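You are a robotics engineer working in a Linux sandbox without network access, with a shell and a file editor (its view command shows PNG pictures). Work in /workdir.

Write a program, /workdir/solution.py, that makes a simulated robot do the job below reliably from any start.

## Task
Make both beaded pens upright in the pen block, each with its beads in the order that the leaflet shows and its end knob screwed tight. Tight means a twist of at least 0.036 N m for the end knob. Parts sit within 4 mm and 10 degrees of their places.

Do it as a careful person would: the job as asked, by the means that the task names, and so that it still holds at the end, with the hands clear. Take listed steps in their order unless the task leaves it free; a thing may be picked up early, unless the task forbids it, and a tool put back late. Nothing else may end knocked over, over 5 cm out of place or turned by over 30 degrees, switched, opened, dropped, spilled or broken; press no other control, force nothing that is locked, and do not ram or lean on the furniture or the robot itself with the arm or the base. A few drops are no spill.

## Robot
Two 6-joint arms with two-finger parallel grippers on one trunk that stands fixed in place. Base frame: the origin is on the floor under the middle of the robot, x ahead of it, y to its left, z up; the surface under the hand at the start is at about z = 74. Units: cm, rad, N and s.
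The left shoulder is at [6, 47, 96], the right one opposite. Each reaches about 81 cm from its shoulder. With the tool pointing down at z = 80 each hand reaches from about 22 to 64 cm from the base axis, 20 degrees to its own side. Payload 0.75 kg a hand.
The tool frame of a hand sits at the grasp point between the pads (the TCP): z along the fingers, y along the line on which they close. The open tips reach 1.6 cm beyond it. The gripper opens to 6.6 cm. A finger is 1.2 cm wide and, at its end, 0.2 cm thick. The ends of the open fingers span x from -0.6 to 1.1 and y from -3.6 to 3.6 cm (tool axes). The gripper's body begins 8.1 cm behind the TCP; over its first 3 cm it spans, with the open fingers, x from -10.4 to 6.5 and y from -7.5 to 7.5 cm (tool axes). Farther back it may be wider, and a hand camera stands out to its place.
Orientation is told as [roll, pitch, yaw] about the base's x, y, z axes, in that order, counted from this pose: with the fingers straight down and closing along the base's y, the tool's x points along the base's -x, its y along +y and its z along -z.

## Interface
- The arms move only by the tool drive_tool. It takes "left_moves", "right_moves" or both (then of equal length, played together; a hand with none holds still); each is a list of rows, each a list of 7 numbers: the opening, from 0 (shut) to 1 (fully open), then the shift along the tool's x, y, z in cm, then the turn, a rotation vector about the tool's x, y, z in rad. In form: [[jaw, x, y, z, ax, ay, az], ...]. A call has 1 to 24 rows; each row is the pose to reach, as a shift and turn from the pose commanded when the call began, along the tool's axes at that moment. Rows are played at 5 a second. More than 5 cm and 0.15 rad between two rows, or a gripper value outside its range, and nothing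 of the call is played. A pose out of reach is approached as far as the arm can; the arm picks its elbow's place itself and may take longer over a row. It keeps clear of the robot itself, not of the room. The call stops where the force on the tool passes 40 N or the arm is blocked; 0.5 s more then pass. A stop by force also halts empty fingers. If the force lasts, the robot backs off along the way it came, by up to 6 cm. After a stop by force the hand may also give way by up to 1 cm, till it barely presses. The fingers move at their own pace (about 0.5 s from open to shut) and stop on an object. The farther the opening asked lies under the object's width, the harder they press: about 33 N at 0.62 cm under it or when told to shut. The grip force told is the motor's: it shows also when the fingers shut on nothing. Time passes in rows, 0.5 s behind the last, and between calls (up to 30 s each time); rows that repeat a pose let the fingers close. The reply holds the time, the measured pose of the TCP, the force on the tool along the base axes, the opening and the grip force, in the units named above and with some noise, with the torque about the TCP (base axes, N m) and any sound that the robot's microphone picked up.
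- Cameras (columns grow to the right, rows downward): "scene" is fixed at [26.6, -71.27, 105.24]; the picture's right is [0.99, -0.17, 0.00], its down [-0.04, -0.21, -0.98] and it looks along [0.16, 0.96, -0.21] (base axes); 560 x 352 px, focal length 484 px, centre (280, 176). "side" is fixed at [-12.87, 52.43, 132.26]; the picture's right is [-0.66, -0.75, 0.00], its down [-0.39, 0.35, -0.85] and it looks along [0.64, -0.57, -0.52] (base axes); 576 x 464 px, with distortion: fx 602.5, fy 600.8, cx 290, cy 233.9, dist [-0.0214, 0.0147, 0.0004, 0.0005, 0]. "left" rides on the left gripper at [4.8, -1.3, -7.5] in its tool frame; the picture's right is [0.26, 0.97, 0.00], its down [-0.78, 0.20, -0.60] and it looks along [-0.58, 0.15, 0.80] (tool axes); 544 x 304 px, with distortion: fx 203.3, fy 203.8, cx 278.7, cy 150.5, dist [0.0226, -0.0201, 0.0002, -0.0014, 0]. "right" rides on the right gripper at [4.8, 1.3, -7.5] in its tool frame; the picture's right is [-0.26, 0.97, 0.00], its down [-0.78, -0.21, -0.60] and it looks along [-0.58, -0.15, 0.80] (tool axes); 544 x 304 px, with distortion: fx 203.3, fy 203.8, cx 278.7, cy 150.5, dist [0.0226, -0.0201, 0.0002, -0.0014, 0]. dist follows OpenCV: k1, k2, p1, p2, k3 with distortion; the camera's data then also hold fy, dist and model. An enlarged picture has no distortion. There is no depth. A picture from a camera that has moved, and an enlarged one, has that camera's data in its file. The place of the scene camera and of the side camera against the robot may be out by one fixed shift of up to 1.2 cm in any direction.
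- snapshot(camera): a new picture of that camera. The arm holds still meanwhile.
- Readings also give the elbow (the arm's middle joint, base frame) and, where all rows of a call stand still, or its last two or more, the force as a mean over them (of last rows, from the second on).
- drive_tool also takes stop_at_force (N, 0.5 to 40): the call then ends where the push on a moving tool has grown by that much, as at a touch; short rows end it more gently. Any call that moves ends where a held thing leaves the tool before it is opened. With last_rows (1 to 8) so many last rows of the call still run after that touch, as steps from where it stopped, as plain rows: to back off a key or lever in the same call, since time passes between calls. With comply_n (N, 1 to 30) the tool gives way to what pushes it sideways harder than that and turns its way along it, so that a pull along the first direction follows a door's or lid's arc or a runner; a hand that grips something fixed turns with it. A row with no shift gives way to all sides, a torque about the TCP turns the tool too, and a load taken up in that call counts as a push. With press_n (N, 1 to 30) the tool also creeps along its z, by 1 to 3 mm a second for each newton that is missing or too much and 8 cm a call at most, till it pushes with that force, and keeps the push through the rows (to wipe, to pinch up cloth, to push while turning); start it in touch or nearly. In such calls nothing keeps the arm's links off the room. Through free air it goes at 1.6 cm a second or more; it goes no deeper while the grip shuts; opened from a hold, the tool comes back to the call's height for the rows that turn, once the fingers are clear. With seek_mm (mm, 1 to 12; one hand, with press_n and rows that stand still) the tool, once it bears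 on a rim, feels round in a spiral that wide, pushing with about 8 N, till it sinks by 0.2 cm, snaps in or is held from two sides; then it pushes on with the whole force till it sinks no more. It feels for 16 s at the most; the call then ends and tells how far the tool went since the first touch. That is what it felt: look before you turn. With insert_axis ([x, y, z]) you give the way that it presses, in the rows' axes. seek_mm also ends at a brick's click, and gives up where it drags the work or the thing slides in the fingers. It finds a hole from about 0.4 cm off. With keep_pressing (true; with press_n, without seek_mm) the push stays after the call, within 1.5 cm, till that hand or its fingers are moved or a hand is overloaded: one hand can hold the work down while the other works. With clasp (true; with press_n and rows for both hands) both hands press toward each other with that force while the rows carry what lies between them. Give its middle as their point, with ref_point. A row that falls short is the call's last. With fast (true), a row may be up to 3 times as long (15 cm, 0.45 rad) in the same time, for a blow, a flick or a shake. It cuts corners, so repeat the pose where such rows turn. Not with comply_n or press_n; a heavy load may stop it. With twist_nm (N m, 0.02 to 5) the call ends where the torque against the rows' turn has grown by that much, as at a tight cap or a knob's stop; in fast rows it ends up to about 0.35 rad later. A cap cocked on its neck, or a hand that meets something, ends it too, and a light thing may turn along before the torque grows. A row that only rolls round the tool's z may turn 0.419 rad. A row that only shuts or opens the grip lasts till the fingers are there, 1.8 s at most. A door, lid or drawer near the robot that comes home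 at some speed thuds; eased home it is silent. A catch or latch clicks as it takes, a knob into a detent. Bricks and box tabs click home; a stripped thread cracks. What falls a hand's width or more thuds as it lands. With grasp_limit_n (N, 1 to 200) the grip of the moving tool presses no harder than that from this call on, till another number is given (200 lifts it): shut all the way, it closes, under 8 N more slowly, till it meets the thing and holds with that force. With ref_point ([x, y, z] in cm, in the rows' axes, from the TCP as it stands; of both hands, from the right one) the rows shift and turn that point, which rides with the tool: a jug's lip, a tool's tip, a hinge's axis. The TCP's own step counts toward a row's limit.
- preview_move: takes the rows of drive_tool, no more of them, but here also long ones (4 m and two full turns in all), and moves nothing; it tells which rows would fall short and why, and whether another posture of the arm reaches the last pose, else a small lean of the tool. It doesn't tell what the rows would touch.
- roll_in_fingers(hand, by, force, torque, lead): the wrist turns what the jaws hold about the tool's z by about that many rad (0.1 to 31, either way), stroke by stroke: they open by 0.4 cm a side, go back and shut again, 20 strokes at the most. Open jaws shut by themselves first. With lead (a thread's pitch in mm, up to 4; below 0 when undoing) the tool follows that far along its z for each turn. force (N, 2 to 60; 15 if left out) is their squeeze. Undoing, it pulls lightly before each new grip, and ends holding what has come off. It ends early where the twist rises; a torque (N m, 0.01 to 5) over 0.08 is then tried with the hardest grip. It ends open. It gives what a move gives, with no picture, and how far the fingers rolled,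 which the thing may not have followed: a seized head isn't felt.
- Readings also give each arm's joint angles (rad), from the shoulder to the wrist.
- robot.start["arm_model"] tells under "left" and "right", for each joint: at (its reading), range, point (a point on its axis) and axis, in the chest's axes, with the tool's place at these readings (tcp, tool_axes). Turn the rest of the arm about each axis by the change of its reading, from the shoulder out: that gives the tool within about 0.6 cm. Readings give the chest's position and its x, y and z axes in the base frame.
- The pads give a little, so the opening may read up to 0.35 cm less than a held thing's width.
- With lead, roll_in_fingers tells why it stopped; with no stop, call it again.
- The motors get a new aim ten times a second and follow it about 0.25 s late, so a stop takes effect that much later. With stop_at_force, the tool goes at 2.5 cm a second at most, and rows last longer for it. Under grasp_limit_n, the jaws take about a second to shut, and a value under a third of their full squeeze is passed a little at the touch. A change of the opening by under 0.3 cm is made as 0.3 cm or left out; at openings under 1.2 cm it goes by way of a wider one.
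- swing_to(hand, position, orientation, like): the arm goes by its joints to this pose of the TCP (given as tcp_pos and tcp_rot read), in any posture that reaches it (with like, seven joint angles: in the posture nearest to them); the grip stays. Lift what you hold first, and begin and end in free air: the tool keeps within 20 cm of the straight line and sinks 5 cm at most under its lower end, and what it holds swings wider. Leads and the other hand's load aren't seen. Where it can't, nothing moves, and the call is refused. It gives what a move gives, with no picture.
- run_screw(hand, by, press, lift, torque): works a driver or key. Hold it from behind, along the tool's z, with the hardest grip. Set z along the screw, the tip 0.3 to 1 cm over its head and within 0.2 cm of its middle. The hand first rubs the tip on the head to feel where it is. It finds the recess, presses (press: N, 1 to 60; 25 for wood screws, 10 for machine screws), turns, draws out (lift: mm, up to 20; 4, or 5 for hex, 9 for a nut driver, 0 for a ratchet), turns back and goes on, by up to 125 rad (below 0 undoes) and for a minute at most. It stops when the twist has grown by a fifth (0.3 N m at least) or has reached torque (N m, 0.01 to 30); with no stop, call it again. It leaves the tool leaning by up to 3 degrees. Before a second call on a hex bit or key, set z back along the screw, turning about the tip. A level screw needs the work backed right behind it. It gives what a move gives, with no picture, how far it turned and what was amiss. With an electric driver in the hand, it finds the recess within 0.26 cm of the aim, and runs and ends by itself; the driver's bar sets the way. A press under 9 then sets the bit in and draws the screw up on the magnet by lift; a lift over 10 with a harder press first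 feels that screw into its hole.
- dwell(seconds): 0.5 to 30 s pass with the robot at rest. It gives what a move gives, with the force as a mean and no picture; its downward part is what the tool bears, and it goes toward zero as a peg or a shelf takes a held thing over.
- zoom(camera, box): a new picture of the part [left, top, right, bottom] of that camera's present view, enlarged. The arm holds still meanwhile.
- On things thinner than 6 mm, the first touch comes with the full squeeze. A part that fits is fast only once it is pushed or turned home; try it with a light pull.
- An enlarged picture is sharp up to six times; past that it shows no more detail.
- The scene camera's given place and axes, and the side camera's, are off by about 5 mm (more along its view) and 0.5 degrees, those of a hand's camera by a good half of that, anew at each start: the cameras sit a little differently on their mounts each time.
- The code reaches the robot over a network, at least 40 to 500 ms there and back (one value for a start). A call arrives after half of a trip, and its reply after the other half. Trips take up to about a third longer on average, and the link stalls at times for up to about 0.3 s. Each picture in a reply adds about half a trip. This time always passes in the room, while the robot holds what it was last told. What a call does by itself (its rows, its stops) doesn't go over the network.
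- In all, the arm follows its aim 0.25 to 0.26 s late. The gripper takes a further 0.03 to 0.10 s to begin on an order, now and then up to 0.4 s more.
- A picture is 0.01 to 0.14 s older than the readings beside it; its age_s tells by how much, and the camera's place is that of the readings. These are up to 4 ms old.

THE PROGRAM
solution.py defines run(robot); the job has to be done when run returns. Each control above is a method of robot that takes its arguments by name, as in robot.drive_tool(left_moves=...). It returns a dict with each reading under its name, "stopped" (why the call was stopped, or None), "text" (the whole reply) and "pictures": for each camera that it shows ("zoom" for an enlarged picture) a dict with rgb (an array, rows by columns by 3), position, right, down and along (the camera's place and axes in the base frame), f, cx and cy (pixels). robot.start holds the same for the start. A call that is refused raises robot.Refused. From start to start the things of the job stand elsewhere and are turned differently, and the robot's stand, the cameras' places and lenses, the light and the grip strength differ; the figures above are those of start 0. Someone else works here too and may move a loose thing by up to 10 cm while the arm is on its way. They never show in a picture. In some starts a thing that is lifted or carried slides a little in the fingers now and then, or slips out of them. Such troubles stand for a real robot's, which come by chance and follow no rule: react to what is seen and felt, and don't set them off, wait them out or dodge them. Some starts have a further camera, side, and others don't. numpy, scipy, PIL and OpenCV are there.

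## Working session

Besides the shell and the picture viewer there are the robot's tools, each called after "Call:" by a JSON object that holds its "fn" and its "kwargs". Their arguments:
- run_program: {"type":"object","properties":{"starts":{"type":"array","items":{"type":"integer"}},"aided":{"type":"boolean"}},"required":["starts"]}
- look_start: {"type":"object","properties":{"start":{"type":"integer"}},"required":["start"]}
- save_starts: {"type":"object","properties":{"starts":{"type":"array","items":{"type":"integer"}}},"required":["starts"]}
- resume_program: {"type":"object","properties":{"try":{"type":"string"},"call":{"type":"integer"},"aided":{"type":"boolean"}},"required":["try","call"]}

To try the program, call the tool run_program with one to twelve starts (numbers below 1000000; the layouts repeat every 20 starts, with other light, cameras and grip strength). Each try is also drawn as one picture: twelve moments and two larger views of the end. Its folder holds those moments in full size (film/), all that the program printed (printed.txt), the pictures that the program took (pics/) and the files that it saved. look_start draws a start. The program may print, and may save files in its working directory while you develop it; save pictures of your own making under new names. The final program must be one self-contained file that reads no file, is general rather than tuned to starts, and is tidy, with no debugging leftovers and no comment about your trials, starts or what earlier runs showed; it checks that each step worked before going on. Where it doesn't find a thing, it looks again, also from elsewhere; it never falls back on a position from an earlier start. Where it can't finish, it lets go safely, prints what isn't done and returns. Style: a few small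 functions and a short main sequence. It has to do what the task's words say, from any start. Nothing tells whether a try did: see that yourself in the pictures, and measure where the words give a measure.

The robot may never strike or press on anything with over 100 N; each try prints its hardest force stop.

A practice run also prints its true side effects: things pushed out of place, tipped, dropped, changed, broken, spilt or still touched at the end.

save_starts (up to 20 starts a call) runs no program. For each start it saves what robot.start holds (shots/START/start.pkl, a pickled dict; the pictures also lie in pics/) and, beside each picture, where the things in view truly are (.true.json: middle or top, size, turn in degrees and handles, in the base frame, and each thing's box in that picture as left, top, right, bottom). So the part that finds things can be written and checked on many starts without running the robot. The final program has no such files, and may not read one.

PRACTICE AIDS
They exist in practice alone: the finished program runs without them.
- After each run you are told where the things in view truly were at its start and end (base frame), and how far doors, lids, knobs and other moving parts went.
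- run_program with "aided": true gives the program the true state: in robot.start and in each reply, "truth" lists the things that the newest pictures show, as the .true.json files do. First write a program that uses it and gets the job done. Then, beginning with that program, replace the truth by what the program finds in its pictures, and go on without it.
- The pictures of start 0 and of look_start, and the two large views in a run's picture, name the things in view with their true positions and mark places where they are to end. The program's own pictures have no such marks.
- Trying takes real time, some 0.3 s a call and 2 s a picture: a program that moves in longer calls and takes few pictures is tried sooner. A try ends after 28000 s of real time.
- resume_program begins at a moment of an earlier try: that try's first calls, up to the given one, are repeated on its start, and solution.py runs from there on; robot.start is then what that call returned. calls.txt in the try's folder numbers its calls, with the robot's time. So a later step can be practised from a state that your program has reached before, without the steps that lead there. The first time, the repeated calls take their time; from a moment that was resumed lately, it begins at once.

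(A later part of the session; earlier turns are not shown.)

```bash
cd /workdir/dev; cat plan.py
```

```text
# ---------------------------------------------------------------- the things of the job

# The beads of each pen from the barrel up, as the leaflet shows them.
LEAFLET = {'pink': ['purple', 'gold', 'white', 'green', 'red'], 'teal': ['yellow', 'blue', 'orange', 'gold', 'pink']}
BLOCK_TOP = TABLE + 3.8
PEN_END, COLLAR, SUNK = 8.15, .38, 3.2      # from a pen's middle to its ends and to its first bead; its depth in a hole


class Thing:
    """A bead or a knob, with its centre, if that is known, and its axes, z along the bore."""

    def __init__(self, name, centre=None, axes=np.eye(3)):
        self.name, self.centre, self.axes = name, centre, axes

    def __str__(self):
        return 'knob' if self.name == 'knob' else f'{self.name} bead'

    def shape(self):
        return BEADS[self.name]

    def point(self, z):
        return self.centre + z * self.axes[:, 2]

    def bottom(self):
        return self.centre[2] - (HALF if self.axes[2, 2] > .97 else RADIUS)[self.name]

    def pieces(self):
        """The corners of its convex pieces, in its own frame."""
        return [BEADS[self.name][0][0]]

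    def footprint(self, margin=0.0):
        """How high it stands at each place of the table; 0 where it is not."""
        heights = np.zeros(CELLS.shape[:2], np.float32)
        for corners in sorted((self.centre + c @ self.axes.T for c in self.pieces()), key=lambda c: c[:, 2].max()):
            outline = cv2.convexHull(np.stack(cell(corners)[::-1], 1).astype(np.int32))
            cv2.fillConvexPoly(heights, outline, corners[:, 2].max())
        return cv2.dilate(heights, disc(margin))


class Block(Thing):
    """The pen block, with its centre on its top and x along its holes."""

    def pieces(self):
        return [lattice([-7, 7], [-3.3, 3.3], [-3.8, 0])]

    def hole(self, pen):
        return self.centre + (4 if pen.name == 'pink' else -4) * self.axes[:, 0]

    def stand(self, pen):
        """The centre of a pen that stands upright in its hole."""
        return self.hole(pen) + (PEN_END - SUNK) * UP


class Pen(Thing):
    """A pen, with z toward the end of its rod."""

    def __init__(self, name, centre=None, axes=np.eye(3), beads=()):
        super().__init__(name, centre, axes)
        self.beads = list(beads)
        self.standing = self.has_lain = self.capped = self.closed = False

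    def __str__(self):
        return f'{self.name} pen'

    def shape(self):
        low = SUNK - PEN_END if self.standing else -6.85
        barrel = [(lathe([(.56, a), (.56, b)], 16), self.name, weight, 0)
                  for a, b, weight in ((low, -.1, 1), (low, low + 1, .5), (-1.1, -.1, .5))]
        return barrel + [(lathe([(.15, .6), (.15, 3)], 12), None, .3, 0)] * (not self.beads)

    def seat(self, count):
        """How far along the pen the bead of some number sits."""
        return COLLAR + 2 * sum(HALF[name] for name in LEAFLET[self.name][:count]) + HALF[LEAFLET[self.name][count]]

    def stack(self):
        """The shapes of the beads on it."""
        return [(BEADS[name][0][0] + self.seat(k) * UP, name, 1, 0) for k, name in enumerate(self.beads)]

    def bare(self):
        """How much of its rod the beads leave free."""
        return PEN_END - COLLAR - 2 * sum(HALF[name] for name in self.beads)

    def whole(self):
        rod = lathe([(.15, PEN_END - self.bare()), (.15, PEN_END)], 12)
        return self.shape() + self.stack() + [(rod, None, self.bare() / 4, 0)]

    def end(self):
        """The shape of the free end of its rod, about the tip; with the last bead, once little of the rod is left."""
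        rod = [(lathe([(.15, -min(self.bare(), length)), (.15, -.2), (.065, 0)], 12), None, 1, 0)
               for length in (2.5, .45)]
        last = [(corners - PEN_END * UP, *looks) for corners, *looks in self.stack()[4:]]
        return rod + [(lathe([(.065, 0)], 12), None, .6, 1)] + last

    def pieces(self):
        shaft = [lathe([(.6 if z < 0 else .3, z + dz) for dz in (0, 1.63)], 8) for z in np.arange(-5, 5) * 1.63]
        return shaft + [piece[0] for piece in self.stack()] + [KNOB[0][0] + 8.5 * UP] * self.capped


# ---------------------------------------------------------------- room to move

def hand_balls(opening):
    """Balls that fill a hand: x, y, z and radius in the tool's frame."""
    depth, across, side = lattice(np.arange(0, 8.6, .6), np.linspace(0, 1, 5), [-1, 1]).T
    flare = np.minimum(depth, 7.2)
    radius = .125 + .16 * flare
    low, high = -.2 - .4 * flare + radius, .85 + .36 * flare - radius
    fingers = [low + across * (high - low), side * (opening / 2 + radius), 1.58 - depth, radius - .1 * (depth < 2)]
    body, camera = lattice([-1.5, 1.5], np.linspace(-6, 6, 7), [-9.6], [2]), lattice([4.8], [-1.3, 1.3], [-8.5], [2])
    motor, wrist = lattice([-5, -8.4], [-.8, .8], [-10], [2.7]), lattice([0], [0], [-13, -16, -19, -22], [4.2])
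    return np.vstack([np.stack(fingers, 1), body, camera, motor, wrist])


def arm_balls(arm, q, opening, loaded):
    """The centres of balls that fill a hand, its load and its forearm in many postures, and their radii."""
    balls = hand_balls(opening)
    for corners in arm.held.pieces() if loaded and arm.held else ():
        middle = corners.mean(0)
        balls = np.vstack([balls, (*arm.hold[0] + arm.hold[1] @ middle, .85 * norm(corners - middle, axis=1).max())])
    place, axes = arm.pose(q)
    hand, wrist = place[:, None] + balls[:, :3] @ axes.transpose(0, 2, 1), place - arm.links[2] * axes[..., 2]
    forearm = wrist[:, None] + np.linspace(.2, 1, 5)[:, None] * (arm.elbow(q) - wrist)[:, None]
    return np.hstack([hand, forearm]), np.append(balls[:, 3], [4.5] * 5)


class Room:
    """The free space above a map of heights."""
    RINGS = np.array([0, .2, .4, .8, 1.4, 2.2, 3.2, 4.4, 6, 8])

    def __init__(self, heights):
        layers = [heights - np.float32(.2)]
        for step in np.diff(self.RINGS):
            layers.append(cv2.dilate(layers[-1], disc(step)))
        self.layers = np.dstack(layers)
        self.reaches = np.r_[0, (self.RINGS[1:] + self.RINGS[:-1]) / 2].astype(np.float32)

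    def distance(self, points):
        above = points[..., 2:].astype(np.float32) - self.layers[cell(points)]
        return np.where(above[..., 0] < 0, above[..., 0], np.hypot(self.reaches, np.maximum(above, 0)).min(-1))

    def tightness(self, arm, q, opening, margin=.35, loaded=False):
        """For many postures: 0 where the arm has room to spare, 1 where it touches something or may spill beads."""
        points, radii = arm_balls(arm, q, opening, loaded)
        wanted = margin + np.clip(.15 * (norm(points[0] - arm.pose(q[0])[0], axis=1) - 1.5), 0, 1.6)
        tight = (1 - (self.distance(points) - radii) / wanted).max(1).clip(0)
        if loaded and isinstance(arm.held, Pen) and arm.held.beads and not arm.held.capped:
            return np.maximum(tight, (np.arccos(.999 * arm.carried(q)[1][:, 2, 2]) / 1.65) ** 1.5)
        return tight

    def cost(self, arm, places, axes, opening, **options):
        """How awkward or tight it is to put the tool at many poses; endless where it cannot be done."""
        q = arm.joints_for(places, axes)
        cost, good = np.full(len(q), np.inf), np.isfinite(q[:, 0])
        if good.any():
            tight = self.tightness(arm, q[good], opening, **options)
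            cost[good] = np.where(tight < 1, arm.strain(q[good]) + 5 * tight ** 2, np.inf)
        return cost


def travel(room, arm, goal, rest=1):
    """Moves an arm to some joint readings, by way of raised poses where the direct way is not clear."""
    def ways_out(q):
        place, axes = arm.pose(q)
        inward = unit((arm.shoulder - place) * [1, 1, 0])
        vias = arm.joints_for(place + lattice([0, 5, 11, 18], [0, 8]) @ [UP, inward], axes)
        return np.vstack([q, vias[1:][np.isfinite(vias[1:, 0])]])

    def legs(starts, ends):
        path = starts[:, None, None] + np.linspace(0, 1, 17)[:, None] * (ends[None] - starts[:, None])[:, :, None]
        tight = room.tightness(arm, path.reshape(-1, 6), arm.span, 2.5, True).reshape(path.shape[:3])
        length = norm(np.diff(arm.pose(path)[0], axis=2), axis=3).sum(2)
        length += 5 * np.abs(path[:, :, -1] - path[:, :, 0]).max(2)
        fine = 1000 * (tight.max(2) - limit).clip(0) + 1e4 * (tight.max(2) > max(limit, 1))
        return length * (1 + 15 * (tight ** 2).mean(2)) + fine

    limit = max(.6, room.tightness(arm, np.array([arm.q, goal]), arm.span, 2.5, True).max() + .03)
    outs, ins = ways_out(arm.q), ways_out(goal)
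    total = legs(outs[:1], outs).T + legs(outs, ins) + legs(ins, ins[:1]).T
    i, j = np.unravel_index(total.argmin(), total.shape)
    if not total[i, j] < 1e4:
        raise Trouble(f'the {arm.name} arm has no clear way')
    arm.follow([outs[i]] * 2 * int(i > 0) + [ins[j]] * 2 * int(j > 0) + [goal], rest=rest)


HEADINGS = np.arange(36) * np.pi / 18


def attitudes(headings, leans):
    return attitude(*lattice(headings, leans).T)


def alike(rays, others):
    """How little some lines of sight add to others: most if they run together, least if they cross from above."""
    apart = np.arccos((rays @ others.T).clip(-1, 1))
    return 12 * (.75 - apart).clip(0) ** 2 + 2 * np.cos(bearing(rays)[:, None] - bearing(others)) ** 2


def peek(room, arm, point, radius, slope, others=()):
    """An enlarged picture of a point from a clear place, some way off the vertical and apart from other places."""
    axes = np.tile(attitudes(HEADINGS, np.arange(-.3, 1.3, .15)), (2, 1, 1))
    back = np.repeat([0, 6], len(axes) // 2) + 4.5 + 1.5 * radius
    in_view = np.stack([3.7 - .25 * back, np.full(len(back), -3 * arm.side), back], 1)
    places = point - np.einsum('nij,nj->ni', axes, in_view)
    q, rays = arm.joints_for(places, axes), unit(places + axes @ arm.mount[0] - point)
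    sight = room.distance(point + np.arange(2.5, 12)[:, None] * rays[:, None]).min(1)
    cost = room.cost(arm, places, axes, arm.span, margin=2, loaded=True) + .3 * np.nan_to_num(np.abs(q - arm.q).max(1))
    cost += .15 * back + 4 * (np.arccos(rays[:, 2]) - slope) ** 2 + 15 * (1.1 - sight).clip(0)
    if len(others):
        cost += alike(rays, unit(np.array(others) - point)).sum(1)
    elif np.isfinite(cost).any():
        cost += .9 * (alike(rays, rays) + cost).min(1)
    if not np.isfinite(cost.min()):
        raise Trouble(f'the {arm.name} arm cannot look at {point.round(1)}')
    travel(room, arm, q[cost.argmin()], rest=3)
    return arm.look(point, radius)


# ---------------------------------------------------------------- the bench

# x, y (toward the arm's own side), z, heading (toward the other side), lean
LOOKOUTS = [(30, 16, 104, .0, .0), (30, 22, 98, -.7, .1), (40, 22, 104, -.3, -.15), (45, 20, 93, .3, .55),
            (42, 14, 104, 1.3, .0), (42, 6, 92, .9, .5), (36, 2, 100, .1, .25), (34, -4, 94, .7, .6),
            (28, 0, 104, .9, .1), (27, 6, 92, -.2, .3), (27, 14, 90, .8, .75), (24, 14, 102, .4, -.1)]
PARK = (24, 36, 104, .3, 0)
LOOSE = 'purple green red blue pink orange yellow gold gold white knob knob'.split()      # the plainest to see first


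class Bench:
    """The two arms and what stands on the table."""

    def __init__(self, robot):
        self.arms = []
        self.arms += [Arm(robot, name, self.arms) for name in ('left', 'right')]
        self.holder = None      # the arm that holds a pen still for the other
        self.block, self.pens = Block('block'), [Pen(name) for name in LEAFLET]
        self.loose = [Thing(name) for name in LOOSE]
        self.tall = np.where(CELLS[..., 0] < 17.4, 84.5, TABLE).astype(np.float32)      # at first, the robot's own body
        self.fixed = self.tall
        self.mat, self.front, self.surveys, self.calibrated = None, None, 0, False

    def things(self, without=()):
        """The things whose places are known and that are in no hand."""
        absent = [*without, *(arm.held for arm in self.arms)]
        return [t for t in (self.block, *self.pens, *self.loose) if t.centre is not None and t not in absent]

    def room(self, without=(), more=()):
        maps = [self.fixed] + [thing.footprint() for thing in [*self.things(without), *more]]
        if self.holder:
            maps.append(np.zeros_like(self.fixed))
            points, radii = arm_balls(self.holder, self.holder.q[None], self.holder.width, True)
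            for point, radius in sorted(zip(points[0], radii), key=lambda b: b[0][2] + b[1]):
                cv2.circle(maps[-1], [int(i) for i in cell(point)[::-1]], int(radius / CELL), point[2] + radius, -1)
        return Room(np.maximum.reduce(maps))

    def next_part(self, pen):
        name = (LEAFLET[pen.name] + ['knob'])[len(pen.beads)]
        return next(part for part in self.loose if part.name == name)

    def finished_pens(self):
        return [Pen(pen.name, self.block.stand(pen), beads=LEAFLET[pen.name]) for pen in self.pens]

    def pose_of(self, pen):
        """The centre and the axes of a pen that is held still or stands in the block."""
        return self.holder.carried() if self.holder and self.holder.held is pen else (self.block.stand(pen), np.eye(3))

    def on_pen(self, pen, height):
        centre, axes = self.pose_of(pen)
        return centre + height * axes[:, 2]

    def move_block(self, centre):
        self.block.centre = centre
        for pen in self.pens:
            if pen.standing:
                pen.centre, pen.axes = self.block.stand(pen), np.eye(3)

    def nearest(self, point):
        return self.arms[int(point[1] < 0)]

    def lookout(self, arm, x, y, z, heading, lean):
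        return arm.joints_for(np.array([x, arm.side * y, z], float), attitude(-arm.side * heading, lean))

    def park(self, *arms):
        for arm in arms:
            if np.abs(arm.q - self.lookout(arm, *PARK)).max() > .1:
                travel(self.room(), arm, self.lookout(arm, *PARK))

    def use(self, arm):
        """Gets the other arm out of the way, unless it holds a pen for this one."""
        self.park(*(other for other in self.arms if other not in (arm, self.holder)))
        return arm

    def two_looks(self, arm, point, radius, slope):
        """Enlarged pictures of a point from two sides."""
        room = self.room()
        first = peek(room, self.use(arm), point, radius, slope)
        return [first, peek(room, arm, point, radius, slope, [first.place])]

    def survey(self):
        """Pictures of the table from all the lookouts that are clear, which lie a little elsewhere each time."""
        views, room, (ahead, aside) = [], self.room(), 3 * np.sin(self.surveys * np.array([1, 2]))
        self.surveys += 1
        for arm, (x, y, z, heading, lean) in itertools.product(self.arms, LOOKOUTS):
            for q in (self.lookout(arm, x + ahead, y + aside, z + lift, heading, lean) for lift in (0, 8)):
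                if np.isfinite(q[0]) and room.tightness(arm, q[None], arm.span, 2.5, True)[0] < .3:
                    travel(room, self.use(arm), q, rest=3)
                    views.append(arm.look())
                    break
        return views

    def look_around(self):
        """Finds the things of the job that are in no hand, and maps all else; gives the pictures."""
        views = self.survey()
        if not self.calibrated:
            points = calibrate(self.arms, views)
            self.tall, self.calibrated = np.maximum(self.tall, slopes(points[points[:, 2] > TABLE + 4.5])), True
            self.find_mat(views)
        self.take_stock(views)
        return views

    def take_stock(self, views):
        self.find_block(views)
        for part in self.loose:
            part.centre, part.axes = None, np.eye(3)
        held = [arm.held for arm in self.arms]
        for pen in self.pens:
            if pen not in held:
                self.find_pen(views, pen)
        for part in self.loose:
            if part not in held:
                part.centre = next(iter(self.find_loose(views, part)), None)
        self.map_rest(views)

    def find_mat(self, views):
        ground = np.log(mosaic(views, TABLE) + 10)
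        tint = ground[..., ::2] - ground[..., 1:2]
        middle = (slice(*np.searchsorted(XS, [32, 60])), slice(*np.searchsorted(YS, [-10, 20])))
        self.mat = (np.abs(tint - np.median(tint[middle], (0, 1))).max(2) < .06).astype(np.float32)
        self.front = XS[np.argmax(self.mat[:, middle[1]].mean(1) > .6)]

    def find_block(self, views):
        """Keeps what is known of the block from close up, unless it has been moved."""
        score, centre, axes = find_oblong(coloured(views, 'white', BLOCK_TOP - .1), 14, 6.6, (-4, 4))
        if score < .3:
            raise Trouble('the pen block is not to be seen')
        before = self.block.axes[:, 0] if any(pen.standing for pen in self.pens) else (0, 1, 0)
        self.block.axes = axes @ about(2, np.pi * (axes[:, 0] @ before < 0))
        moved = self.block.centre is None or norm(centre - self.block.centre[:2]) > .5
        self.move_block(np.append(centre, BLOCK_TOP) if moved else self.block.centre)

    def find_pen(self, views, pen):
        """Finds the barrel of a lying pen, either way round; if there is none, the pen is looked for in its hole."""
        slim = {z: cv2.morphologyEx(coloured(views, pen.name, z), cv2.MORPH_TOPHAT, disc(1.2))
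                for z in (TABLE + 2.2, TABLE + .8)}
        score, barrel, axes, z = max(((*find_oblong(slim[z], 6.7, 1.0), z) for z in slim), key=lambda f: f[0])
        pen.standing = bool(score < .5)
        pen.axes = np.eye(3) if pen.standing else axes @ about(2, np.pi * (axes[0, 0] < 0)) @ about(1, -np.pi / 2)
        pen.centre = self.block.stand(pen) if pen.standing else np.append(barrel, z) + 3.5 * pen.axes[:, 2]

    def find_loose(self, views, part):
        """The likeliest places of a bead or a knob, away from all other things."""
        taken = sum(thing.footprint(.7) for thing in self.things([part, self.block]))
        free = (taken == 0) & (XS[:, None] > self.front) & (self.tall < TABLE + 3)
        heights = (1.2, 2.1) if part.name == 'knob' else (.9, 1.9)
        levels = [(TABLE + z, free & (self.block.footprint(.3) == 0)) for z in heights]
        if part.name not in ('white', 'knob'):
            levels.append((BLOCK_TOP + .9, free & (self.block.footprint() > 0)))
        return find_spots(views, part.name, levels, self.mat)

    def map_rest(self, views):
        """Maps the heights of the bead board with its pegs, and of whatever else stands up from the table."""
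        wood = coloured(views, 'wood', BOARD)
        _, centre, axes = find_oblong(wood, 25, 10.4)
        local = np.abs((CELLS - centre) @ axes[:2, :2])
        pegs = np.min([norm(local - (along, 2.6), axis=2) for along in (0, 5, 10)], 0) < .25
        known = sum(thing.footprint(4 if thing in self.pens else 2) for thing in self.things()) > 0
        known |= (local < (14, 6.7)).all(2) | (XS[:, None] < self.front + 1.5)
        wooden = (local < (12.5, 5.2)).all(2) | (cv2.erode(wood, disc(.4)) > .6) & (XS[:, None] > self.front)
        heights = self.tall, np.where(known, TABLE, carve(views)), np.where(wooden, BOARD + .9 * pegs, TABLE)
        self.fixed = np.maximum.reduce(heights).astype(np.float32)
```

```bash
cd /workdir/dev; sed -n 1,420p act.py
```

```text
# ---------------------------------------------------------------- choosing grasps

LEANS = np.arange(-4, 7) * .15
GRASPS = attitudes(HEADINGS, LEANS)
ALL_GRASPS = np.vstack([GRASPS @ about(2, spin) for spin in (0, -.45, .45, -.8, .8)])
FINGERTIP = np.array([.32, 0, 1.7])
SQUEEZE = 25
STROKE = 2.7        # the last joint rolls between plus and minus this to turn a knob
PEN_LEANS = np.arange(-.55, -.1, .07)
PEN_PAD, PEN_GRIP = np.array([.3, 0, .9]), -1.8      # where a pen lies in the tool's frame; where on the pen
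BEAD_PAD, KNOB_PAD = np.array([.35, 0, 1.25]), np.array([.05, 0, 1.35])
MOST_LEAN = .02, .02, .02, .023, .05      # rad, round by round; at .023 a knob is 4 mm off the hole's axis
KNOB_HIGH, KNOB_LOW = 8.65, 8.3     # where a knob sits along its pen as its thread catches, and when it is tight


def pad(part):
    """Where a part is to lie in the tool's frame; a knob, on the axis about which the hand rolls."""
    return KNOB_PAD if part.name == 'knob' else BEAD_PAD


def gape(part):
    return 2 * RADIUS[part.name] + .9


def above_floor(places, axes, floor, opening):
    """Raises poses of the tool till the open fingertips are off the surface below."""
    lowest = places[:, 2] + axes[:, 2] @ FINGERTIP - np.abs(axes[:, 2, :2]) @ [.52, opening / 2]
    return places + (floor + .15 - lowest).clip(0)[:, None] * UP


def grasps(room, arm, part, axes):
    """The tool's places on a loose part in some attitudes, and their costs."""
    floor = BLOCK_TOP if part.bottom() > BLOCK_TOP - .5 else min(part.bottom(), BOARD + .1)
    wanted, closing = part.centre - axes @ pad(part), axes[:, :, 1] @ part.axes
    places = above_floor(wanted, axes, floor, gape(part))
    cost = room.cost(arm, places, axes, gape(part)) + .3 * room.cost(arm, places + 3.5 * UP, axes, gape(part))
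    if part.name in ('green', 'yellow'):
        cost += 1.5 * np.cos(3 * bearing(closing)) ** 2
    return places, cost + 3 * closing[:, 2] ** 2 + np.abs(axes[:, 2, 1]) * (5 + 30 * (places - wanted)[:, 2])


def by_lean(cost):
    return cost.reshape(len(HEADINGS), -1).min(0)


def tilts(part, axes, bores):
    """How far from upright a part is in each of some attitudes, for each way its bore may lie in the hand."""
    rise = axes[:, 2] @ bores.T
    return np.arccos((rise if part.name == 'knob' else np.abs(rise)).clip(-1, 1))


def free_spots(bench, room):
    """Some places on the mat with nothing near, from the middle outward."""
    on_mat = (cv2.erode(cv2.dilate(bench.mat, disc(.3)), disc(2)) > 0) & (XS[:, None] > bench.front + 3)
    clear = on_mat & (room.layers[..., 6] < TABLE + .1)
    spots = CELLS[::12, ::12][clear[::12, ::12]]
    return spots[np.argsort(norm(spots - [37, 0], axis=1))[:40:3]]


def choose(bench, part, onward, aside):
    """The best arm, place and axes to grasp a part with, and a spot to take it to first, if it needs one.

    onward tells for each arm what each of the LEANS costs in the work that the part is fetched for.
    """
    room, room_later = bench.room([part]), bench.room([part], bench.finished_pens())
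    picks = {arm: grasps(room, arm, part, ALL_GRASPS) for arm in bench.arms}
    options = [(1e9, None, 0, None)]
    for arm, work in onward.items() if part.axes[2, 2] > .97 and not aside else ():
        total = picks[arm][1][:len(GRASPS)] + np.tile(work, len(HEADINGS))
        options.append((total.min(), arm, total.argmin(), None))
    askew = tilts(part, GRASPS[:len(LEANS)], part.axes[:, 2] @ ALL_GRASPS)
    for spot in free_spots(bench, room_later) if min(o[0] for o in options) > 3.5 else ():
        there = Thing(part.name, np.append(spot, TABLE + HALF[part.name]))
        puts = {arm: by_lean(grasps(room_later, arm, there, GRASPS)[1]) for arm in bench.arms}
        later = 2.5 + min((puts[arm] + work).min() for arm, work in onward.items())
        for arm in bench.arms:
            total = picks[arm][1] + (puts[arm][:, None] + 5 * askew ** 2).min(0) + later
            options.append((total.min(), arm, total.argmin(), spot))
    _, arm, best, spot = min(options, key=lambda o: o[0])
    return (arm, picks[arm][0][best], ALL_GRASPS[best], spot) if arm else (None,) * 4


def upright_poses(arm, centre):
    """The tool's places and axes, all round, that hold its thing upright at a point."""
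    axes = about(2, HEADINGS) @ righting(arm.hold[1][:, 2])
    return centre - axes @ arm.hold[0], axes


def best_upright(room, arm, centres, opening):
    """The best axes in which to hold a thing upright on its way through some points."""
    cost = sum(room.cost(arm, *upright_poses(arm, centre), opening) for centre in centres)
    if not np.isfinite(cost.min()):
        raise Trouble(f'the {arm.name} arm cannot hold the {arm.held} upright at {centres[0].round(1)}')
    return upright_poses(arm, centres[0])[1][cost.argmin()]


# ---------------------------------------------------------------- looking closely

def examine(bench, arm, part):
    """Looks at a loose part from several sides till its place and its bore are clear; tells whether it is there."""
    views, shape = bench.two_looks(arm, part.centre, 2.2, .5), part.shape()
    while True:
        centre, axes = fit_loose(views, part.name, part.centre)
        outline, ends = scores(views, shape[:1], centre, axes), scores(views, shape[1:], centre, axes)
        seen = (outline + ends).mean() > .52 if part.name == 'knob' else outline.max() > .27
        if not seen or not .3 < centre[2] - TABLE < (3 if part.centre[2] < BLOCK_TOP else 5.4):
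            return False
        part.centre, part.axes = centre, axes
        if len(views) == 4 or outline.min() > .55 * outline.max() and ends.max() > .25:
            return outline[-2:].max() > .1
        views.append(peek(bench.room(), arm, centre, 2.2, .8, [view.place for view in views]))


def whereabouts(bench, part):
    """Puts a loose part where it was last seen, then at each of its likeliest places in a new look around."""
    if part.centre is not None:
        yield
    views = bench.look_around()
    for spot in bench.find_loose(views, part)[:4]:
        part.centre, part.axes = spot, np.eye(3)
        bench.map_rest(views)
        yield


def locate(bench, part, plan):
    """Finds a loose part; gives the arm that saw it."""
    for _ in whereabouts(bench, part):
        arm = plan()[0] or bench.nearest(part.centre)
        if norm(part.centre - arm.shoulder) < 80 and examine(bench, arm, part):
            return arm
    raise Trouble(f'the {part} is not to be found')


def fit_held(arm, shape, point, radius, swing):
    """Finds the thing in a hand near where it should be, or farther off if it shows much better there.

    Gives how far it lies from there across the camera's line of sight and along it, and its axes.
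    """
    view = arm.look(point, radius)
    centre, axes = arm.carried(view.q)
    ray = unit(point - view.place)
    across = unit(np.cross(arm.pose()[1][:, 1], ray))
    frame = np.array([across, np.cross(ray, across), ray]).T
    near = fit([view], shape, centre, axes, [.08, .05, .2], [swing, swing, .25], frame)
    far = fit([view], shape, centre, axes, [.3, .05, .2], [8 * swing, 8 * swing, .25], frame)
    found, axes, score = far if far[2] > max(near[2] + .1, .3) else near
    if score < .1 or arm.shut:
        raise Trouble(f'the {arm.held} is not as it should be in the hand')
    along = ray * ((found - centre) @ ray)
    return found - centre - along, along, axes


def check_pen_hold(arm):
    """Sees how a pen lies between the fingers."""
    centre, axes = arm.carried()
    across, along, axes = fit_held(arm, arm.held.shape(), centre - 3.5 * axes[:, 2], 5, .025)
    arm.take(arm.held, centre + across + along * (1 if norm(across) > .4 else .25), axes)


def check_hold(arm):
    """Sees where a bead or a knob lies between the fingers; a small shift is only partly believed."""
    centre, axes = arm.carried()
    across, along, _ = fit_held(arm, [piece for piece in arm.held.shape() if not piece[3]], centre, 1.4, 0)
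    arm.take(arm.held, centre + (across + along if norm(across) > .15 else .6 * across), axes)


# ---------------------------------------------------------------- taking and putting down

def come_down(arm, point, place, axes, below=0.0, **options):
    """Brings a point of the tool straight down to where it is at a pose, or below; tells whether nothing held it up."""
    arm.follow([arm.reach(place + 1.5 * UP, axes)], pace=1)
    return arm.sink(point, place + axes @ point, below, **options)


def touch_down(arm, place, axes):
    if not come_down(arm, FINGERTIP, place, axes, slack=.2) and arm.pose()[0][2] > place[2] + .5:
        raise Trouble(f'the {arm.name} hand has met something on its way down')


def grasp(arm, thing):
    """Shuts the fingers on a thing, which centres it between them."""
    opening = arm.opening
    arm.grip(0, SQUEEZE)
    if arm.shut or arm.width > opening - .3:
        raise Trouble(f'the fingers did not close on the {thing}')
    arm.take(thing, thing.centre, thing.axes)
    arm.hold[0][1] = 0


def straddle(bench, arm, place, axes, opening):
    """Brings the open fingers down on both sides of a thing."""
    arm.opening = opening
    travel(bench.room(), bench.use(arm), arm.reach(place + 3.5 * UP, axes))
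    touch_down(arm, place, axes)


def pick(bench, arm, thing, place, axes, opening):
    straddle(bench, arm, place, axes, opening)
    grasp(arm, thing)
    arm.glide(arm.pose()[0] + 3.2 * UP, axes)


def is_wedged(part):
    """Tells whether a part hangs on a peg of the board; only the spacers sit loosely on theirs."""
    return part.name != 'gold' and .25 < part.bottom() - BOARD < 1.2


def ease_off(bench, arm, part, place, axes):
    """Eases a wedged part down off its peg with a light grip, since a pull would lift the board with it."""
    straddle(bench, arm, place, axes, gape(part))
    arm.grip(0, 7)
    arm.glide(place - .4 * UP, axes, touching=True)
    arm.grip(gape(part))
    arm.glide(place + 3.5 * UP, axes, touching=True)
    part.centre = None


def back_off(bench, arm):
    """Takes a hand clear of its work, and opens it unless it holds something."""
    if arm.held and arm.shut:
        arm.release(3.2)
    elif not arm.held and not arm.opening:
        arm.grip(3.2)
    place, axes = arm.pose()
    ends = [bench.on_pen(pen, PEN_END) for pen in bench.pens if pen is not arm.held]
    ends = [end[2] + 4.5 for end in ends if norm((end - place)[:2]) < 3]
    rise = max([4 * (place[2] < 90), *(ends - place[2])])
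    if rise > 1:
        sideways = ends and not arm.held and axes[2, 2] > -.5
        arm.glide(place + (UP - 5 * axes[:, 2] if sideways else rise * UP), axes, pace=1.2, rest=2, touching=True)


def put_down(bench, arm, spot):
    """Sets the bead or knob in a hand on the mat, as nearly upright as the hand can."""
    part, room = arm.held, bench.room()
    bore = arm.hold[1][:, 2]
    axes = np.vstack([GRASPS, *(about(2, HEADINGS) @ righting(sign * bore) for sign in (1, -1))])
    askew = tilts(part, axes, bore)
    height = TABLE + .08 + np.where(askew < .15, HALF[part.name], RADIUS[part.name])
    places = np.c_[np.tile(spot, (len(axes), 1)), height] - axes @ arm.hold[0]
    places = above_floor(places, axes, TABLE, gape(part))
    cost = room.cost(arm, places, axes, gape(part)) + 10 * askew ** 2
    place, axes = places[cost.argmin()], axes[cost.argmin()]
    travel(room, arm, arm.reach(place + 3.5 * UP, axes))
    touch_down(arm, place, axes)
    arm.release(gape(part) + .4)
    arm.glide(place + 4 * UP, axes)
    part.axes = np.eye(3)


def fetch(bench, part, onward, aside=False):
    """Takes a part up for some work, by way of a free spot if it lies askew or out of the way; gives the arm.

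    With aside, it is only taken to such a spot.
    """
    plan = functools.partial(choose, bench, part, onward, aside)
    for tried in range(9):
        looked = locate(bench, part, plan)
        arm, place, axes, spot = plan()
        if arm is None:
            break
        if arm is looked and is_wedged(part) and tried < 4:
            ease_off(bench, arm, part, place, axes)
        elif arm is looked:
            pick(bench, arm, part, place, axes, gape(part))
            if spot is not None:
                put_down(bench, arm, spot)
            if spot is None or aside:
                return arm
    raise Trouble(f'there is no way to take the {part} upright')


def bring_forward(bench, part):
    """Moves a part that the standing pens would hide to a free spot."""
    if part.centre is None:
        return
    now, later = (min(grasps(room, arm, part, ALL_GRASPS)[1].min() for arm in bench.arms)
                  for room in (bench.room([part]), bench.room([part], bench.finished_pens())))
    if later > now + 1.5:
        fetch(bench, part, {arm: 4 * (LEANS - .3) ** 2 for arm in bench.arms}, aside=True)


# ---------------------------------------------------------------- standing the pens in the block

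def examine_pen(bench, arm, pen):
    """Measures a pen that lies, whichever way round."""
    views = bench.two_looks(arm, pen.point(-2.5), 5.5, .35)
    ways = [(pen.centre, pen.axes), (pen.point(-7), pen.axes @ about(0, np.pi))]
    centre, axes, score = max((fit(views, pen.shape(), *way, .45, [.06, .06, 0]) for way in ways), key=lambda f: f[2])
    if score < .5:
        raise Trouble(f'the {pen} is not where it was')
    pen.centre, pen.axes = centre, axes


def pen_grasps(room, arm, centre, heading, rolls=(0,)):
    """For each of the PEN_LEANS: the tool's place, axes and cost on a lying pen, at the best of some rolls about it."""
    roll, lean = lattice(rolls, PEN_LEANS).T
    axes, floor = about(2, heading) @ about(0, roll) @ attitude(0, lean), max(centre[2] - 1.36, TABLE)
    places = above_floor(centre + PEN_GRIP * about(2, heading)[:, 0] - axes @ PEN_PAD, axes, floor, 2.6)
    cost = room.cost(arm, places, axes, 2.4) + room.cost(arm, places + 3.5 * UP, axes, 2.4) + 15 * roll ** 2
    best = cost.reshape(len(rolls), -1).argmin(0) * len(PEN_LEANS) + np.arange(len(PEN_LEANS))
    return places[best], axes[best], cost[best]


def beds(bench, room):
    """Where a pen may be laid on the mat: its centres and headings."""
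    for *spot, heading in lattice(np.arange(30, 52, 3), np.arange(-12, 20, 3), HEADINGS[::2]):
        centre = np.append(spot, TABLE + .56)
        shaft = centre + 2.5 * UP + np.outer(np.linspace(-9, 9, 13), about(2, heading)[:, 0])
        if room.distance(shaft).min() > 2.9 and shaft[:, 0].min() > bench.front + 1:
            yield centre, heading


def choose_for_pen(bench, pen):
    """The best arm, place and axes to take a lying pen with, and a bed to lay it on for the other arm, if need be."""
    room, upright = bench.room([pen]), attitudes(HEADINGS, np.pi / 2 + PEN_LEANS)
    rolls = np.arange(-3, 4) * .12
    picks = {arm: pen_grasps(room, arm, pen.centre, bearing(pen.axes[:, 2]), rolls) for arm in bench.arms}
    places = bench.block.stand(pen) + PEN_GRIP * UP - upright @ PEN_PAD
    inserts = {arm: by_lean(sum(room.cost(arm, places + z * UP, upright, 2.4) for z in (0, 5))) for arm in bench.arms}
    options = [(picks[arm][2] + inserts[arm], arm, None) for arm in bench.arms]
    for bed in beds(bench, room) if min(o[0].min() for o in options) > 12 else ():
        there = {arm: pen_grasps(room, arm, *bed)[2] for arm in bench.arms}
        later = 5 + min((there[arm] + inserts[arm]).min() for arm in bench.arms)
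        options += [(picks[arm][2] + there[arm] + later, arm, bed) for arm in bench.arms]
    total, arm, bed = min(options, key=lambda o: o[0].min())
    if not np.isfinite(total.min()):
        raise Trouble(f'no arm can take the {pen} to its hole')
    return arm, picks[arm][0][total.argmin()], picks[arm][1][total.argmin()], bed


def lay_down(bench, arm, bed=None):
    """Lays the pen in a hand on a bed, or on the handiest one."""
    pen, room = arm.held, bench.room()
    choice = [bed] if bed else sorted(beds(bench, room), key=lambda b: pen_grasps(room, arm, *b)[2].mean())
    centre, heading = first(choice, f'room for the {pen}')
    axes = attitude(heading, np.arcsin(arm.hold[1][2, 2]) + .05 * bool(pen.beads))
    place = centre + (.1 + .35 * bool(pen.beads)) * UP - axes @ arm.hold[0]
    place = above_floor(place[None], axes[None], TABLE, 2.4)[0]
    travel(room, bench.use(arm), arm.reach(place + 4 * UP, axes))
    touch_down(arm, place, axes)
    arm.release(2.4)
    arm.glide(place + 4 * UP, axes)


def find_hole(bench, arm, pen):
    hole = bench.block.hole(pen)
    views = bench.two_looks(arm, hole, 2.2, .45)
    centre, axes, _ = fit(views, HOLE, hole, np.eye(3), [.6, .6, .3], 0)
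    if scores(views, HOLE, centre, axes).min() < .4:
        raise Trouble(f'the hole for the {pen} is not where it was')
    bench.move_block(bench.block.centre + (centre - hole) * [1, 1, 0])
    return centre


def insert(bench, arm, pen):
    """Stands the pen in a hand in its hole."""
    hole = find_hole(bench, arm, pen)
    check_pen_hold(arm)
    stand = hole + (PEN_END - SUNK) * UP
    axes = best_upright(bench.room(), arm, [stand, stand + 5 * UP], 2.4)
    travel(bench.room(), arm, arm.reach(stand + 6 * UP - axes @ arm.hold[0], axes), rest=2)
    check_pen_hold(arm)
    axes = righting(axes @ arm.hold[1][:, 2]) @ axes
    place = stand - axes @ arm.hold[0]
    come_down(arm, arm.hold[0] - PEN_END * arm.hold[1][:, 2], place + SUNK * UP, axes, SUNK - .15, force=5, slack=.2)
    if arm.carried()[0][2] > stand[2] + .8:
        raise Trouble(f'the {pen} does not go into its hole')
    pen.standing = True
    leave_standing(bench, arm)


def leave_standing(bench, arm):
    """Lets go of a pen in its hole, and sees that it stands there."""
    pen, hole = arm.held, bench.block.hole(arm.held)
    arm.release(3.2)
    back_off(bench, arm)
    view = peek(bench.room(), arm, pen.point(-2.5), 3.5, 1.15)
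    stand = np.append(pen.centre[:2], bench.block.stand(pen)[2])
    if fit([view], pen.shape(), stand, pen.axes, [.2, .2, .3], [.04, .04, 0])[2] < .3:
        raise Trouble(f'the {pen} does not stand in its hole')
    bench.move_block(bench.block.centre + (pen.point(SUNK - PEN_END) - hole) * [.5, .5, 0])


def inspect(bench, pen):
    """Looks at a pen in the block; gives how many beads show in their places, from the barrel up, and its lean."""
    arm = bench.nearest(pen.centre)
    arm.opening = 6.6
    views = bench.two_looks(arm, pen.point(3), 7, 1.1)
    centre, axes, _ = fit(views, pen.whole(), *bench.pose_of(pen), [.3, .3, .1], [.04, .04, 0])
    beads = [Thing(name, centre + pen.seat(k) * axes[:, 2], axes) for k, name in enumerate(pen.beads)]
    shown = [max(filled(view, bead) for view in views) > .2 for bead in beads]
    return (shown + [False]).index(False), norm(axes[:2, 2])


def stand_pen(bench, pen):
    """Stands a pen in its hole if it lies; beads that it has lost meanwhile count as loose again."""
    for _ in range(3):
        if not pen.standing:
            examine_pen(bench, choose_for_pen(bench, pen)[0], pen)
            arm, place, axes, bed = choose_for_pen(bench, pen)
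            pick(bench, arm, pen, place, axes, 2.6)
            pen.has_lain = True
            if bed:
                check_pen_hold(arm)
                lay_down(bench, arm, bed)
            else:
                insert(bench, arm, pen)
    if not pen.standing:
        raise Trouble(f'there is no way to take the {pen} to its hole')
    if pen.has_lain and pen.beads and not pen.capped:
        count = inspect(bench, pen)[0]
        bench.loose += [Thing(name) for name in pen.beads[count:]]
        del pen.beads[count:]
    pen.has_lain = False


def level_with_block(bench):
```

```bash
cd /workdir/dev; sed -n 421,800p act.py
```

```text
    """Takes the height of the block's top as the measure for both arms' heights."""
    pen = bench.pens[0]
    rise = BLOCK_TOP - find_hole(bench, bench.nearest(bench.block.hole(pen)), pen)[2]
    for arm in bench.arms:
        arm.errors[10] += rise


# ---------------------------------------------------------------- threading

def threading_way(pen, part):
    """Where a bead hovers over the rod, and how far down it is taken."""
    half, seat = HALF[part.name], pen.seat(len(pen.beads))
    return PEN_END + half + 2, max(seat + .15, min(seat + .8, PEN_END - half - .7))


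def threading_costs(bench, pen, part):
    """For each arm, what it costs to thread a bead that is held at each of the LEANS."""
    room, liking = bench.room([pen]), np.where(LEANS < .1, np.inf, 4 * (LEANS - .3) ** 2)
    places = [bench.on_pen(pen, z) - GRASPS @ BEAD_PAD for z in threading_way(pen, part)]
    return {arm: by_lean(sum(room.cost(arm, p, GRASPS, 3) for p in places)) + liking for arm in bench.arms}


def come_over(bench, arm, pen, place, axes):
    """Brings a hand to a pose over a pen; gives close pictures of the pen's end from two sides, and the pen's pose."""
    room, camera = bench.room(), [place + axes @ arm.mount[0]]
    wide = [peek(room, arm, bench.on_pen(pen, 1), 5.5, .9, camera)]
    close = [peek(room, arm, bench.on_pen(pen, PEN_END), 1.8, .7, camera)]
    end = bench.on_pen(pen, PEN_END)
    travel(room, arm, arm.reach(place, axes), rest=3)
    wide.append(arm.look(bench.on_pen(pen, 3), 5))
    close.append(arm.look(end - .3 * UP, 1.6))
    close[0].place = close[0].place + bench.on_pen(pen, PEN_END) - end      # an arm that holds the pen creeps
    shift = [.35, .35, .2 if bench.holder else .05]
    return close, *fit(wide, pen.whole(), *bench.pose_of(pen), shift, [.04, .04, 0])[:2]


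def hover_over_rod(bench, arm, pen, axes):
    """Brings the part in a hand over a pen's rod; gives where that ends."""
    out_of_sight = [max(1 - 3 * np.arccos(-.9999 * axes[2, 2]), 0), 0, 0]
    place = bench.on_pen(pen, PEN_END) + (HALF[arm.held.name] + 2) * UP - axes @ (arm.hold[0] + out_of_sight)
    views, centre, pen_axes = come_over(bench, arm, pen, place, axes)
    check_hold(arm)
    rough = centre + PEN_END * pen_axes[:, 2]
    tip, pen_axes, _ = fit(views, pen.end(), rough, pen_axes, .1, [.01, .01, 0])
    if scores(views, pen.end(), tip, pen_axes).min() < .35 or norm(tip - rough) > .4:
        raise Trouble(f'the rod of the {pen} is not to be seen')
    return tip


def slip_over(bench, arm, pen):
    """Gets the bead in a hand onto a rod with no more than a light push; gives the rod's end and the tool's axes."""
    for _ in range(3):
        axes = best_upright(bench.room([pen]), arm, [bench.on_pen(pen, z) for z in threading_way(pen, arm.held)], 3)
        tip = hover_over_rod(bench, arm, pen, axes)
        axes = righting(axes @ arm.hold[1][:, 2]) @ axes
        if come_down(arm, arm.hold[0], tip + HALF[arm.held.name] * UP - axes @ arm.hold[0], axes, .65):
            return tip, axes
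        arm.glide(arm.pose()[0] + 3 * UP, axes)
    raise Trouble(f'the {arm.held} does not go onto the rod')


def slide_down(bench, arm, pen, tip, axes):
    """Takes the bead in a hand down a rod and lets it go; gives a picture of where it should then sit."""
    bead, stand, low = arm.held, bench.block.stand(pen), threading_way(pen, arm.held)[1]
    for z, pace in ((max(low, PEN_END - HALF[bead.name] - 1.5), .4), (low, .6)):
        centre = np.append(stand[:2] + (tip - stand)[:2] * (z / PEN_END) ** 2, tip[2] - PEN_END + z)
        arm.glide(centre - axes @ arm.hold[0], axes, pace=pace, touching=True)
    arm.release(3.4)
    arm.play([arm.aim] * 2)
    bead.centre[2] = tip[2] - PEN_END + pen.seat(len(pen.beads))
    return arm.look(bead.centre, 2)


def is_seated(views, bead):
    """Tells whether a bead shows where it should sit, rather than the bare rod."""
    centre, axes, score = fit(views, bead.shape()[:1], bead.centre, bead.axes, [.25, .25, .1], [.03, .03, .5])
    bare = fit(views, BARE_ROD, bead.centre, np.eye(3), [.2, .2, 0], 0)[2]
    return score > bare + .1 and max(filled(view, Thing(bead.name, centre, axes)) for view in views) > .3


def thread(bench, pen):
    bead, seated = bench.next_part(pen), False
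    arm = fetch(bench, bead, threading_costs(bench, pen, bead))
    try:
        seated = is_seated([slide_down(bench, arm, pen, *slip_over(bench, arm, pen))], bead)
    except Stopped:
        if not arm.shut:
            raise
    back_off(bench, arm)
    bead.centre, bead.axes = bench.on_pen(pen, pen.seat(len(pen.beads))), np.eye(3)
    if not seated and not is_seated(bench.two_looks(arm, bead.centre, 2, 1), bead):
        raise Trouble(f'the {bead} is not on its pen')
    pen.beads.append(bead.name)
    bench.loose.remove(bead)


def bead_up(bench, pen, count):
    """Sees to it that a pen stands in the block with so many of its beads on."""
    stand_pen(bench, pen)
    while len(pen.beads) < count:
        thread(bench, pen)


# ---------------------------------------------------------------- the knobs

def choose_for_closing(bench, pen):
    """The arm that holds a pen, its axes for that, the arm that turns the knob, and where the pen is held meanwhile.

    The turning hand must point straight down; a pen that it cannot reach so is lifted nearer.
    """
    room, stand = bench.room([pen]), bench.block.stand(pen)
    axes, down = attitudes(HEADINGS, [1.15, 1.25, 1.35]), attitude(HEADINGS[::3], 0)
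    options = []
    for holder, turner in itertools.permutations(bench.arms):
        def holding(centre):
            aside = wrap(bearing(axes[:, :, 2]) - bearing(centre - holder.shoulder))
            return room.cost(holder, centre + PEN_GRIP * UP - axes @ PEN_PAD, axes, 3) + .3 * aside ** 2

        def turning(centre):
            places = np.tile(centre, (len(down), 1))
            return sum(np.sort(room.cost(turner, places + z * UP, down, 2.4))[-3] for z in (9.6, 13))

        options.append((holding(stand) + turning(stand), holder, turner, None))
        lifting = holding(stand) + holding(stand + 5 * UP) + 6
        for work in lattice(np.arange(32, 50, 4), np.arange(-12, 13, 4), [stand[2] + 1.5, stand[2] + 5.5]):
            if room.distance(work + np.outer([-6, -3, 0], UP)).min() > 3.4:
                there = np.tile(by_lean(holding(work)), len(HEADINGS)) + turning(work)
                options.append((lifting + there + .03 * norm(work - stand), holder, turner, work))
    total, holder, turner, work = min(options, key=lambda o: o[0].min())
    if not np.isfinite(total.min()):
        raise Trouble(f'no arm can hold the {pen}')
    return holder, axes[total.argmin()], turner, work


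def hold_pen(bench, arm, pen, axes):
    """Grips a standing pen by its barrel."""
    views = bench.two_looks(arm, pen.point(-2.5), 3.5, 1.15)
    pen.centre, pen.axes, score = fit(views, pen.shape(), pen.centre, np.eye(3), [.4, .4, .1], [.04, .04, 0])
    if score < .4:
        raise Trouble(f'the {pen} is not where it was')
    place, way_out = pen.point(PEN_GRIP) - axes @ PEN_PAD, UP / 4.5 - axes[:, 2]
    arm.opening = 3.2
    travel(bench.room(), arm, arm.reach(place + 4.5 * way_out, axes))
    arm.glide(place + 1.5 * way_out, axes)
    for back in (.9, .4, .1, 0):
        arm.nudge(PEN_PAD, pen.point(PEN_GRIP) + back * way_out)
    grasp(arm, pen)


def lift_out(arm):
    arm.held.standing = False
    arm.glide(arm.pose()[0] + 5 * UP, pace=.5, touching=True)
    check_pen_hold(arm)


def carry_to(bench, arm, work):
    """Takes the pen in a hand upright to where it is to be closed."""
    room, (places, axes) = bench.room(), upright_poses(arm, work)
    radial = attitude(bearing(work - arm.shoulder), 1.25)[:, 2]
    best = (room.cost(arm, places, axes, 1.2) + .6 * norm(axes[:, :, 2] - radial, axis=1) ** 2).argmin()
    travel(room, arm, arm.reach(places[best], axes[best]))
    arm.glide(arm.pose()[0] + .5 * UP, rest=3)      # after a rise, the joints' friction bears a push from above


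def measure_end(holder, point, height):
    """Corrects how the pen lies in a hand by where its point at some height was seen; gives its axes."""
    centre, axes = holder.carried()
    axes = righting(unit(point - centre - PEN_GRIP * axes[:, 2])).T
    holder.take(holder.held, point - height * axes[:, 2], axes)
    return axes


def straight_down(arm, point, roll):
    """The tool's axes straight over a point, with the last joint at some reading."""
    q = arm.reach(point + 4 * UP, attitude(bearing(point - arm.shoulder), 0))
    return arm.pose(np.append(q[:5], roll))[1]


def stays_on(turner, holder):
    """Draws a hand up with a light grip; tells whether the knob has stayed with the pen."""
    gap = turner.pose()[0][2] - holder.pose()[0][2]
    turner.grip(0, 6)
    with contextlib.suppress(Stopped):
        turner.glide(turner.pose()[0] + 3 * UP, touching=True)
    turner.play([turner.aim] * 2)
    return turner.shut or turner.pose()[0][2] - holder.pose()[0][2] < gap + 1.4


def start_knob(bench, turner, pen):
    """Sets the knob in a hand on the rod, and turns it till its thread has caught."""
    for _ in range(4):
        axes = straight_down(turner, bench.on_pen(pen, PEN_END), .2 - STROKE)
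        tip = hover_over_rod(bench, turner, pen, axes)
        axes = measure_end(bench.holder, tip, PEN_END) @ axes
        bore = turner.hold[0] - HALF['knob'] * turner.hold[1][:, 2]
        come_down(turner, bore, tip - axes @ bore, axes, .6, force=2.5)
        turner.roll(STROKE)
        if stays_on(turner, bench.holder):
            bench.loose.remove(turner.held)
            pen.capped = True
            turner.release(3.2)
            return back_off(bench, turner)
        turner.grip(0, SQUEEZE)
    raise Trouble('the knob does not catch its thread')


def reach_for_knob(bench, turner, pen):
    """Sees that the knob is on a pen, and brings the open fingers down beside it."""
    turner.grip(2.4)
    knob = bench.on_pen(pen, KNOB_HIGH)
    axes = straight_down(turner, knob, -STROKE)
    views, middle, pen_axes = come_over(bench, turner, pen, knob + 3 * UP - axes @ KNOB_PAD, axes)
    centre, _, score = fit(views, KNOB, middle + KNOB_HIGH * pen_axes[:, 2], pen_axes, [.15, .15, .2], [.02, .02, .25])
    if fit(views, pen.end(), middle + PEN_END * pen_axes[:, 2], pen_axes, .15, [.02, .02, 0])[2] > score + .45:
        pen.capped = False
        bench.loose.append(Thing('knob'))
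    if score < .5 or not pen.capped:
        raise Trouble(f'the knob is not to be seen on the {pen}')
    axes = measure_end(bench.holder, centre, KNOB_HIGH) @ axes
    come_down(turner, KNOB_PAD, centre - axes @ KNOB_PAD, axes, .15, slack=.15)


def screw(bench, turner, pen):
    """Turns a knob down its thread, stroke by stroke, till the twist rises twice in a row."""
    turned, seated = 0, 0
    while seated < 2:
        if turned > 60:
            raise Trouble('the knob does not get tight')
        turner.roll(0 if seated else -STROKE)
        for _ in range(5):
            if norm(turner.miss(KNOB_PAD, bench.on_pen(pen, KNOB_LOW)) * [1, 1, .55]) > .14:
                turner.nudge(KNOB_PAD, bench.on_pen(pen, KNOB_LOW))
        turner.grip(0, SQUEEZE)
        if not .9 < turner.width < 1.4:
            raise Trouble('the fingers did not close on the knob')
        before = turner.q[5]
        seated = seated + 1 if turner.roll(STROKE, .12 if seated else .4, twist_nm=.05 if seated else .04) else 0
        turned += turner.q[5] - before
        turner.grip(2.4)
    pen.closed = True
    back_off(bench, turner)


def close(bench, pen):
    """Screws the knob onto a pen, which the other hand holds meanwhile."""
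    bead_up(bench, pen, 5)
    if pen.closed:
        return
    holder, axes, turner, work = choose_for_closing(bench, pen)
    if not pen.capped:
        fetch(bench, bench.next_part(pen), {turner: np.where(LEANS == 0, 0, np.inf)})
    hold_pen(bench, holder, pen, axes)
    if work is not None:
        lift_out(holder)
        carry_to(bench, holder, work)
    check_pen_hold(holder)
    bench.holder = holder
    if not pen.capped:
        start_knob(bench, turner, pen)
    reach_for_knob(bench, turner, pen)
    screw(bench, turner, pen)
    bench.park(turner)
    put_away(bench, holder)


# ---------------------------------------------------------------- the job

def put_away(bench, arm):
    """Leaves what a hand holds: a pen in its hole, anything else on the mat."""
    bench.holder = None
    if not isinstance(arm.held, Pen):
        put_down(bench, bench.use(arm), first(free_spots(bench, bench.room()), f'room for the {arm.held}'))
    elif arm.held.standing:
        leave_standing(bench, arm)
    else:
        insert(bench, arm, arm.held)


def let_go(bench):
    """After trouble: gets the hands clear of their work and empties them, a pen first."""
    for arm in sorted(bench.arms, key=lambda a: isinstance(a.held, Pen)):
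        if isinstance(arm.held, Pen) and arm.held.standing:
            arm.release(3.2)
        if arm is not bench.holder or not arm.held or arm.shut:
            back_off(bench, arm)
        if bench.holder and arm is not bench.holder:
            bench.park(arm)
    bench.holder = None
    for arm in sorted(bench.arms, key=lambda a: not isinstance(a.held, Pen)):
        try:
            if arm.held:
                put_away(bench, arm)
        except Trouble:
            back_off(bench, arm)
            if not isinstance(arm.held, Pen):
                raise
            lay_down(bench, arm)


def recover(bench):
    if bench.block.centre is not None:
        let_go(bench)
        bench.look_around()


def attempt(step, bench, *things):
    for tried in range(5):
        try:
            if tried:
                recover(bench)
            return step(bench, *things)
        except Trouble as trouble:
            print(trouble)
    raise Trouble('Trying again does not help.')


def leans(bench, pen, most):
    """Sees that a finished pen has all its beads in order; tells whether it leans too far."""
    stand_pen(bench, pen)
    count, lean = inspect(bench, pen)
    if count < len(pen.beads):
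        raise Trouble(f'the {pen.beads[count]} bead does not show in its place on the {pen}')
    return lean > most


def straighten(bench):
    """Stands the finished pens in their holes anew while they lean."""
    for most in MOST_LEAN:
        leaning = [pen for pen in bench.pens if leans(bench, pen, most)]
        if not leaning:
            return
        for pen in leaning:
            arm, axes = choose_for_closing(bench, pen)[:2]
            hold_pen(bench, arm, pen, axes)
            lift_out(arm)
            insert(bench, arm, pen)
    raise Trouble('a pen leans in its hole')


def build(bench):
    attempt(Bench.look_around, bench)
    attempt(level_with_block, bench)
    for part in bench.loose:
        attempt(bring_forward, bench, part)
    for pen in sorted(bench.pens, key=lambda p: -norm(bench.block.hole(p) - bench.nearest(p.centre).shoulder)):
        attempt(stand_pen, bench, pen)
    for count, pen in itertools.product(range(1, 6), bench.pens):
        attempt(bead_up, bench, pen, count)
    for pen in bench.pens:
        attempt(close, bench, pen)
    attempt(straighten, bench)


def report(bench):
    for pen in bench.pens:
        left = ['to be stood in the block'] * (not pen.standing)
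        left += [f'its {name} bead' for name in LEAFLET[pen.name][len(pen.beads):]]
        left += ['its knob screwed tight'] * (not pen.closed)
        print(f'The {pen} ' + ('still needs ' + ', '.join(left) if left else 'is made') + '.')


def run(robot):
    bench = Bench(robot)
    try:
        build(bench)
    except Trouble as trouble:
        print(trouble)
        with contextlib.suppress(Trouble):
            if bench.block.centre is not None:
                let_go(bench)
    with contextlib.suppress(Trouble):
        bench.park(*bench.arms)
    report(bench)
```

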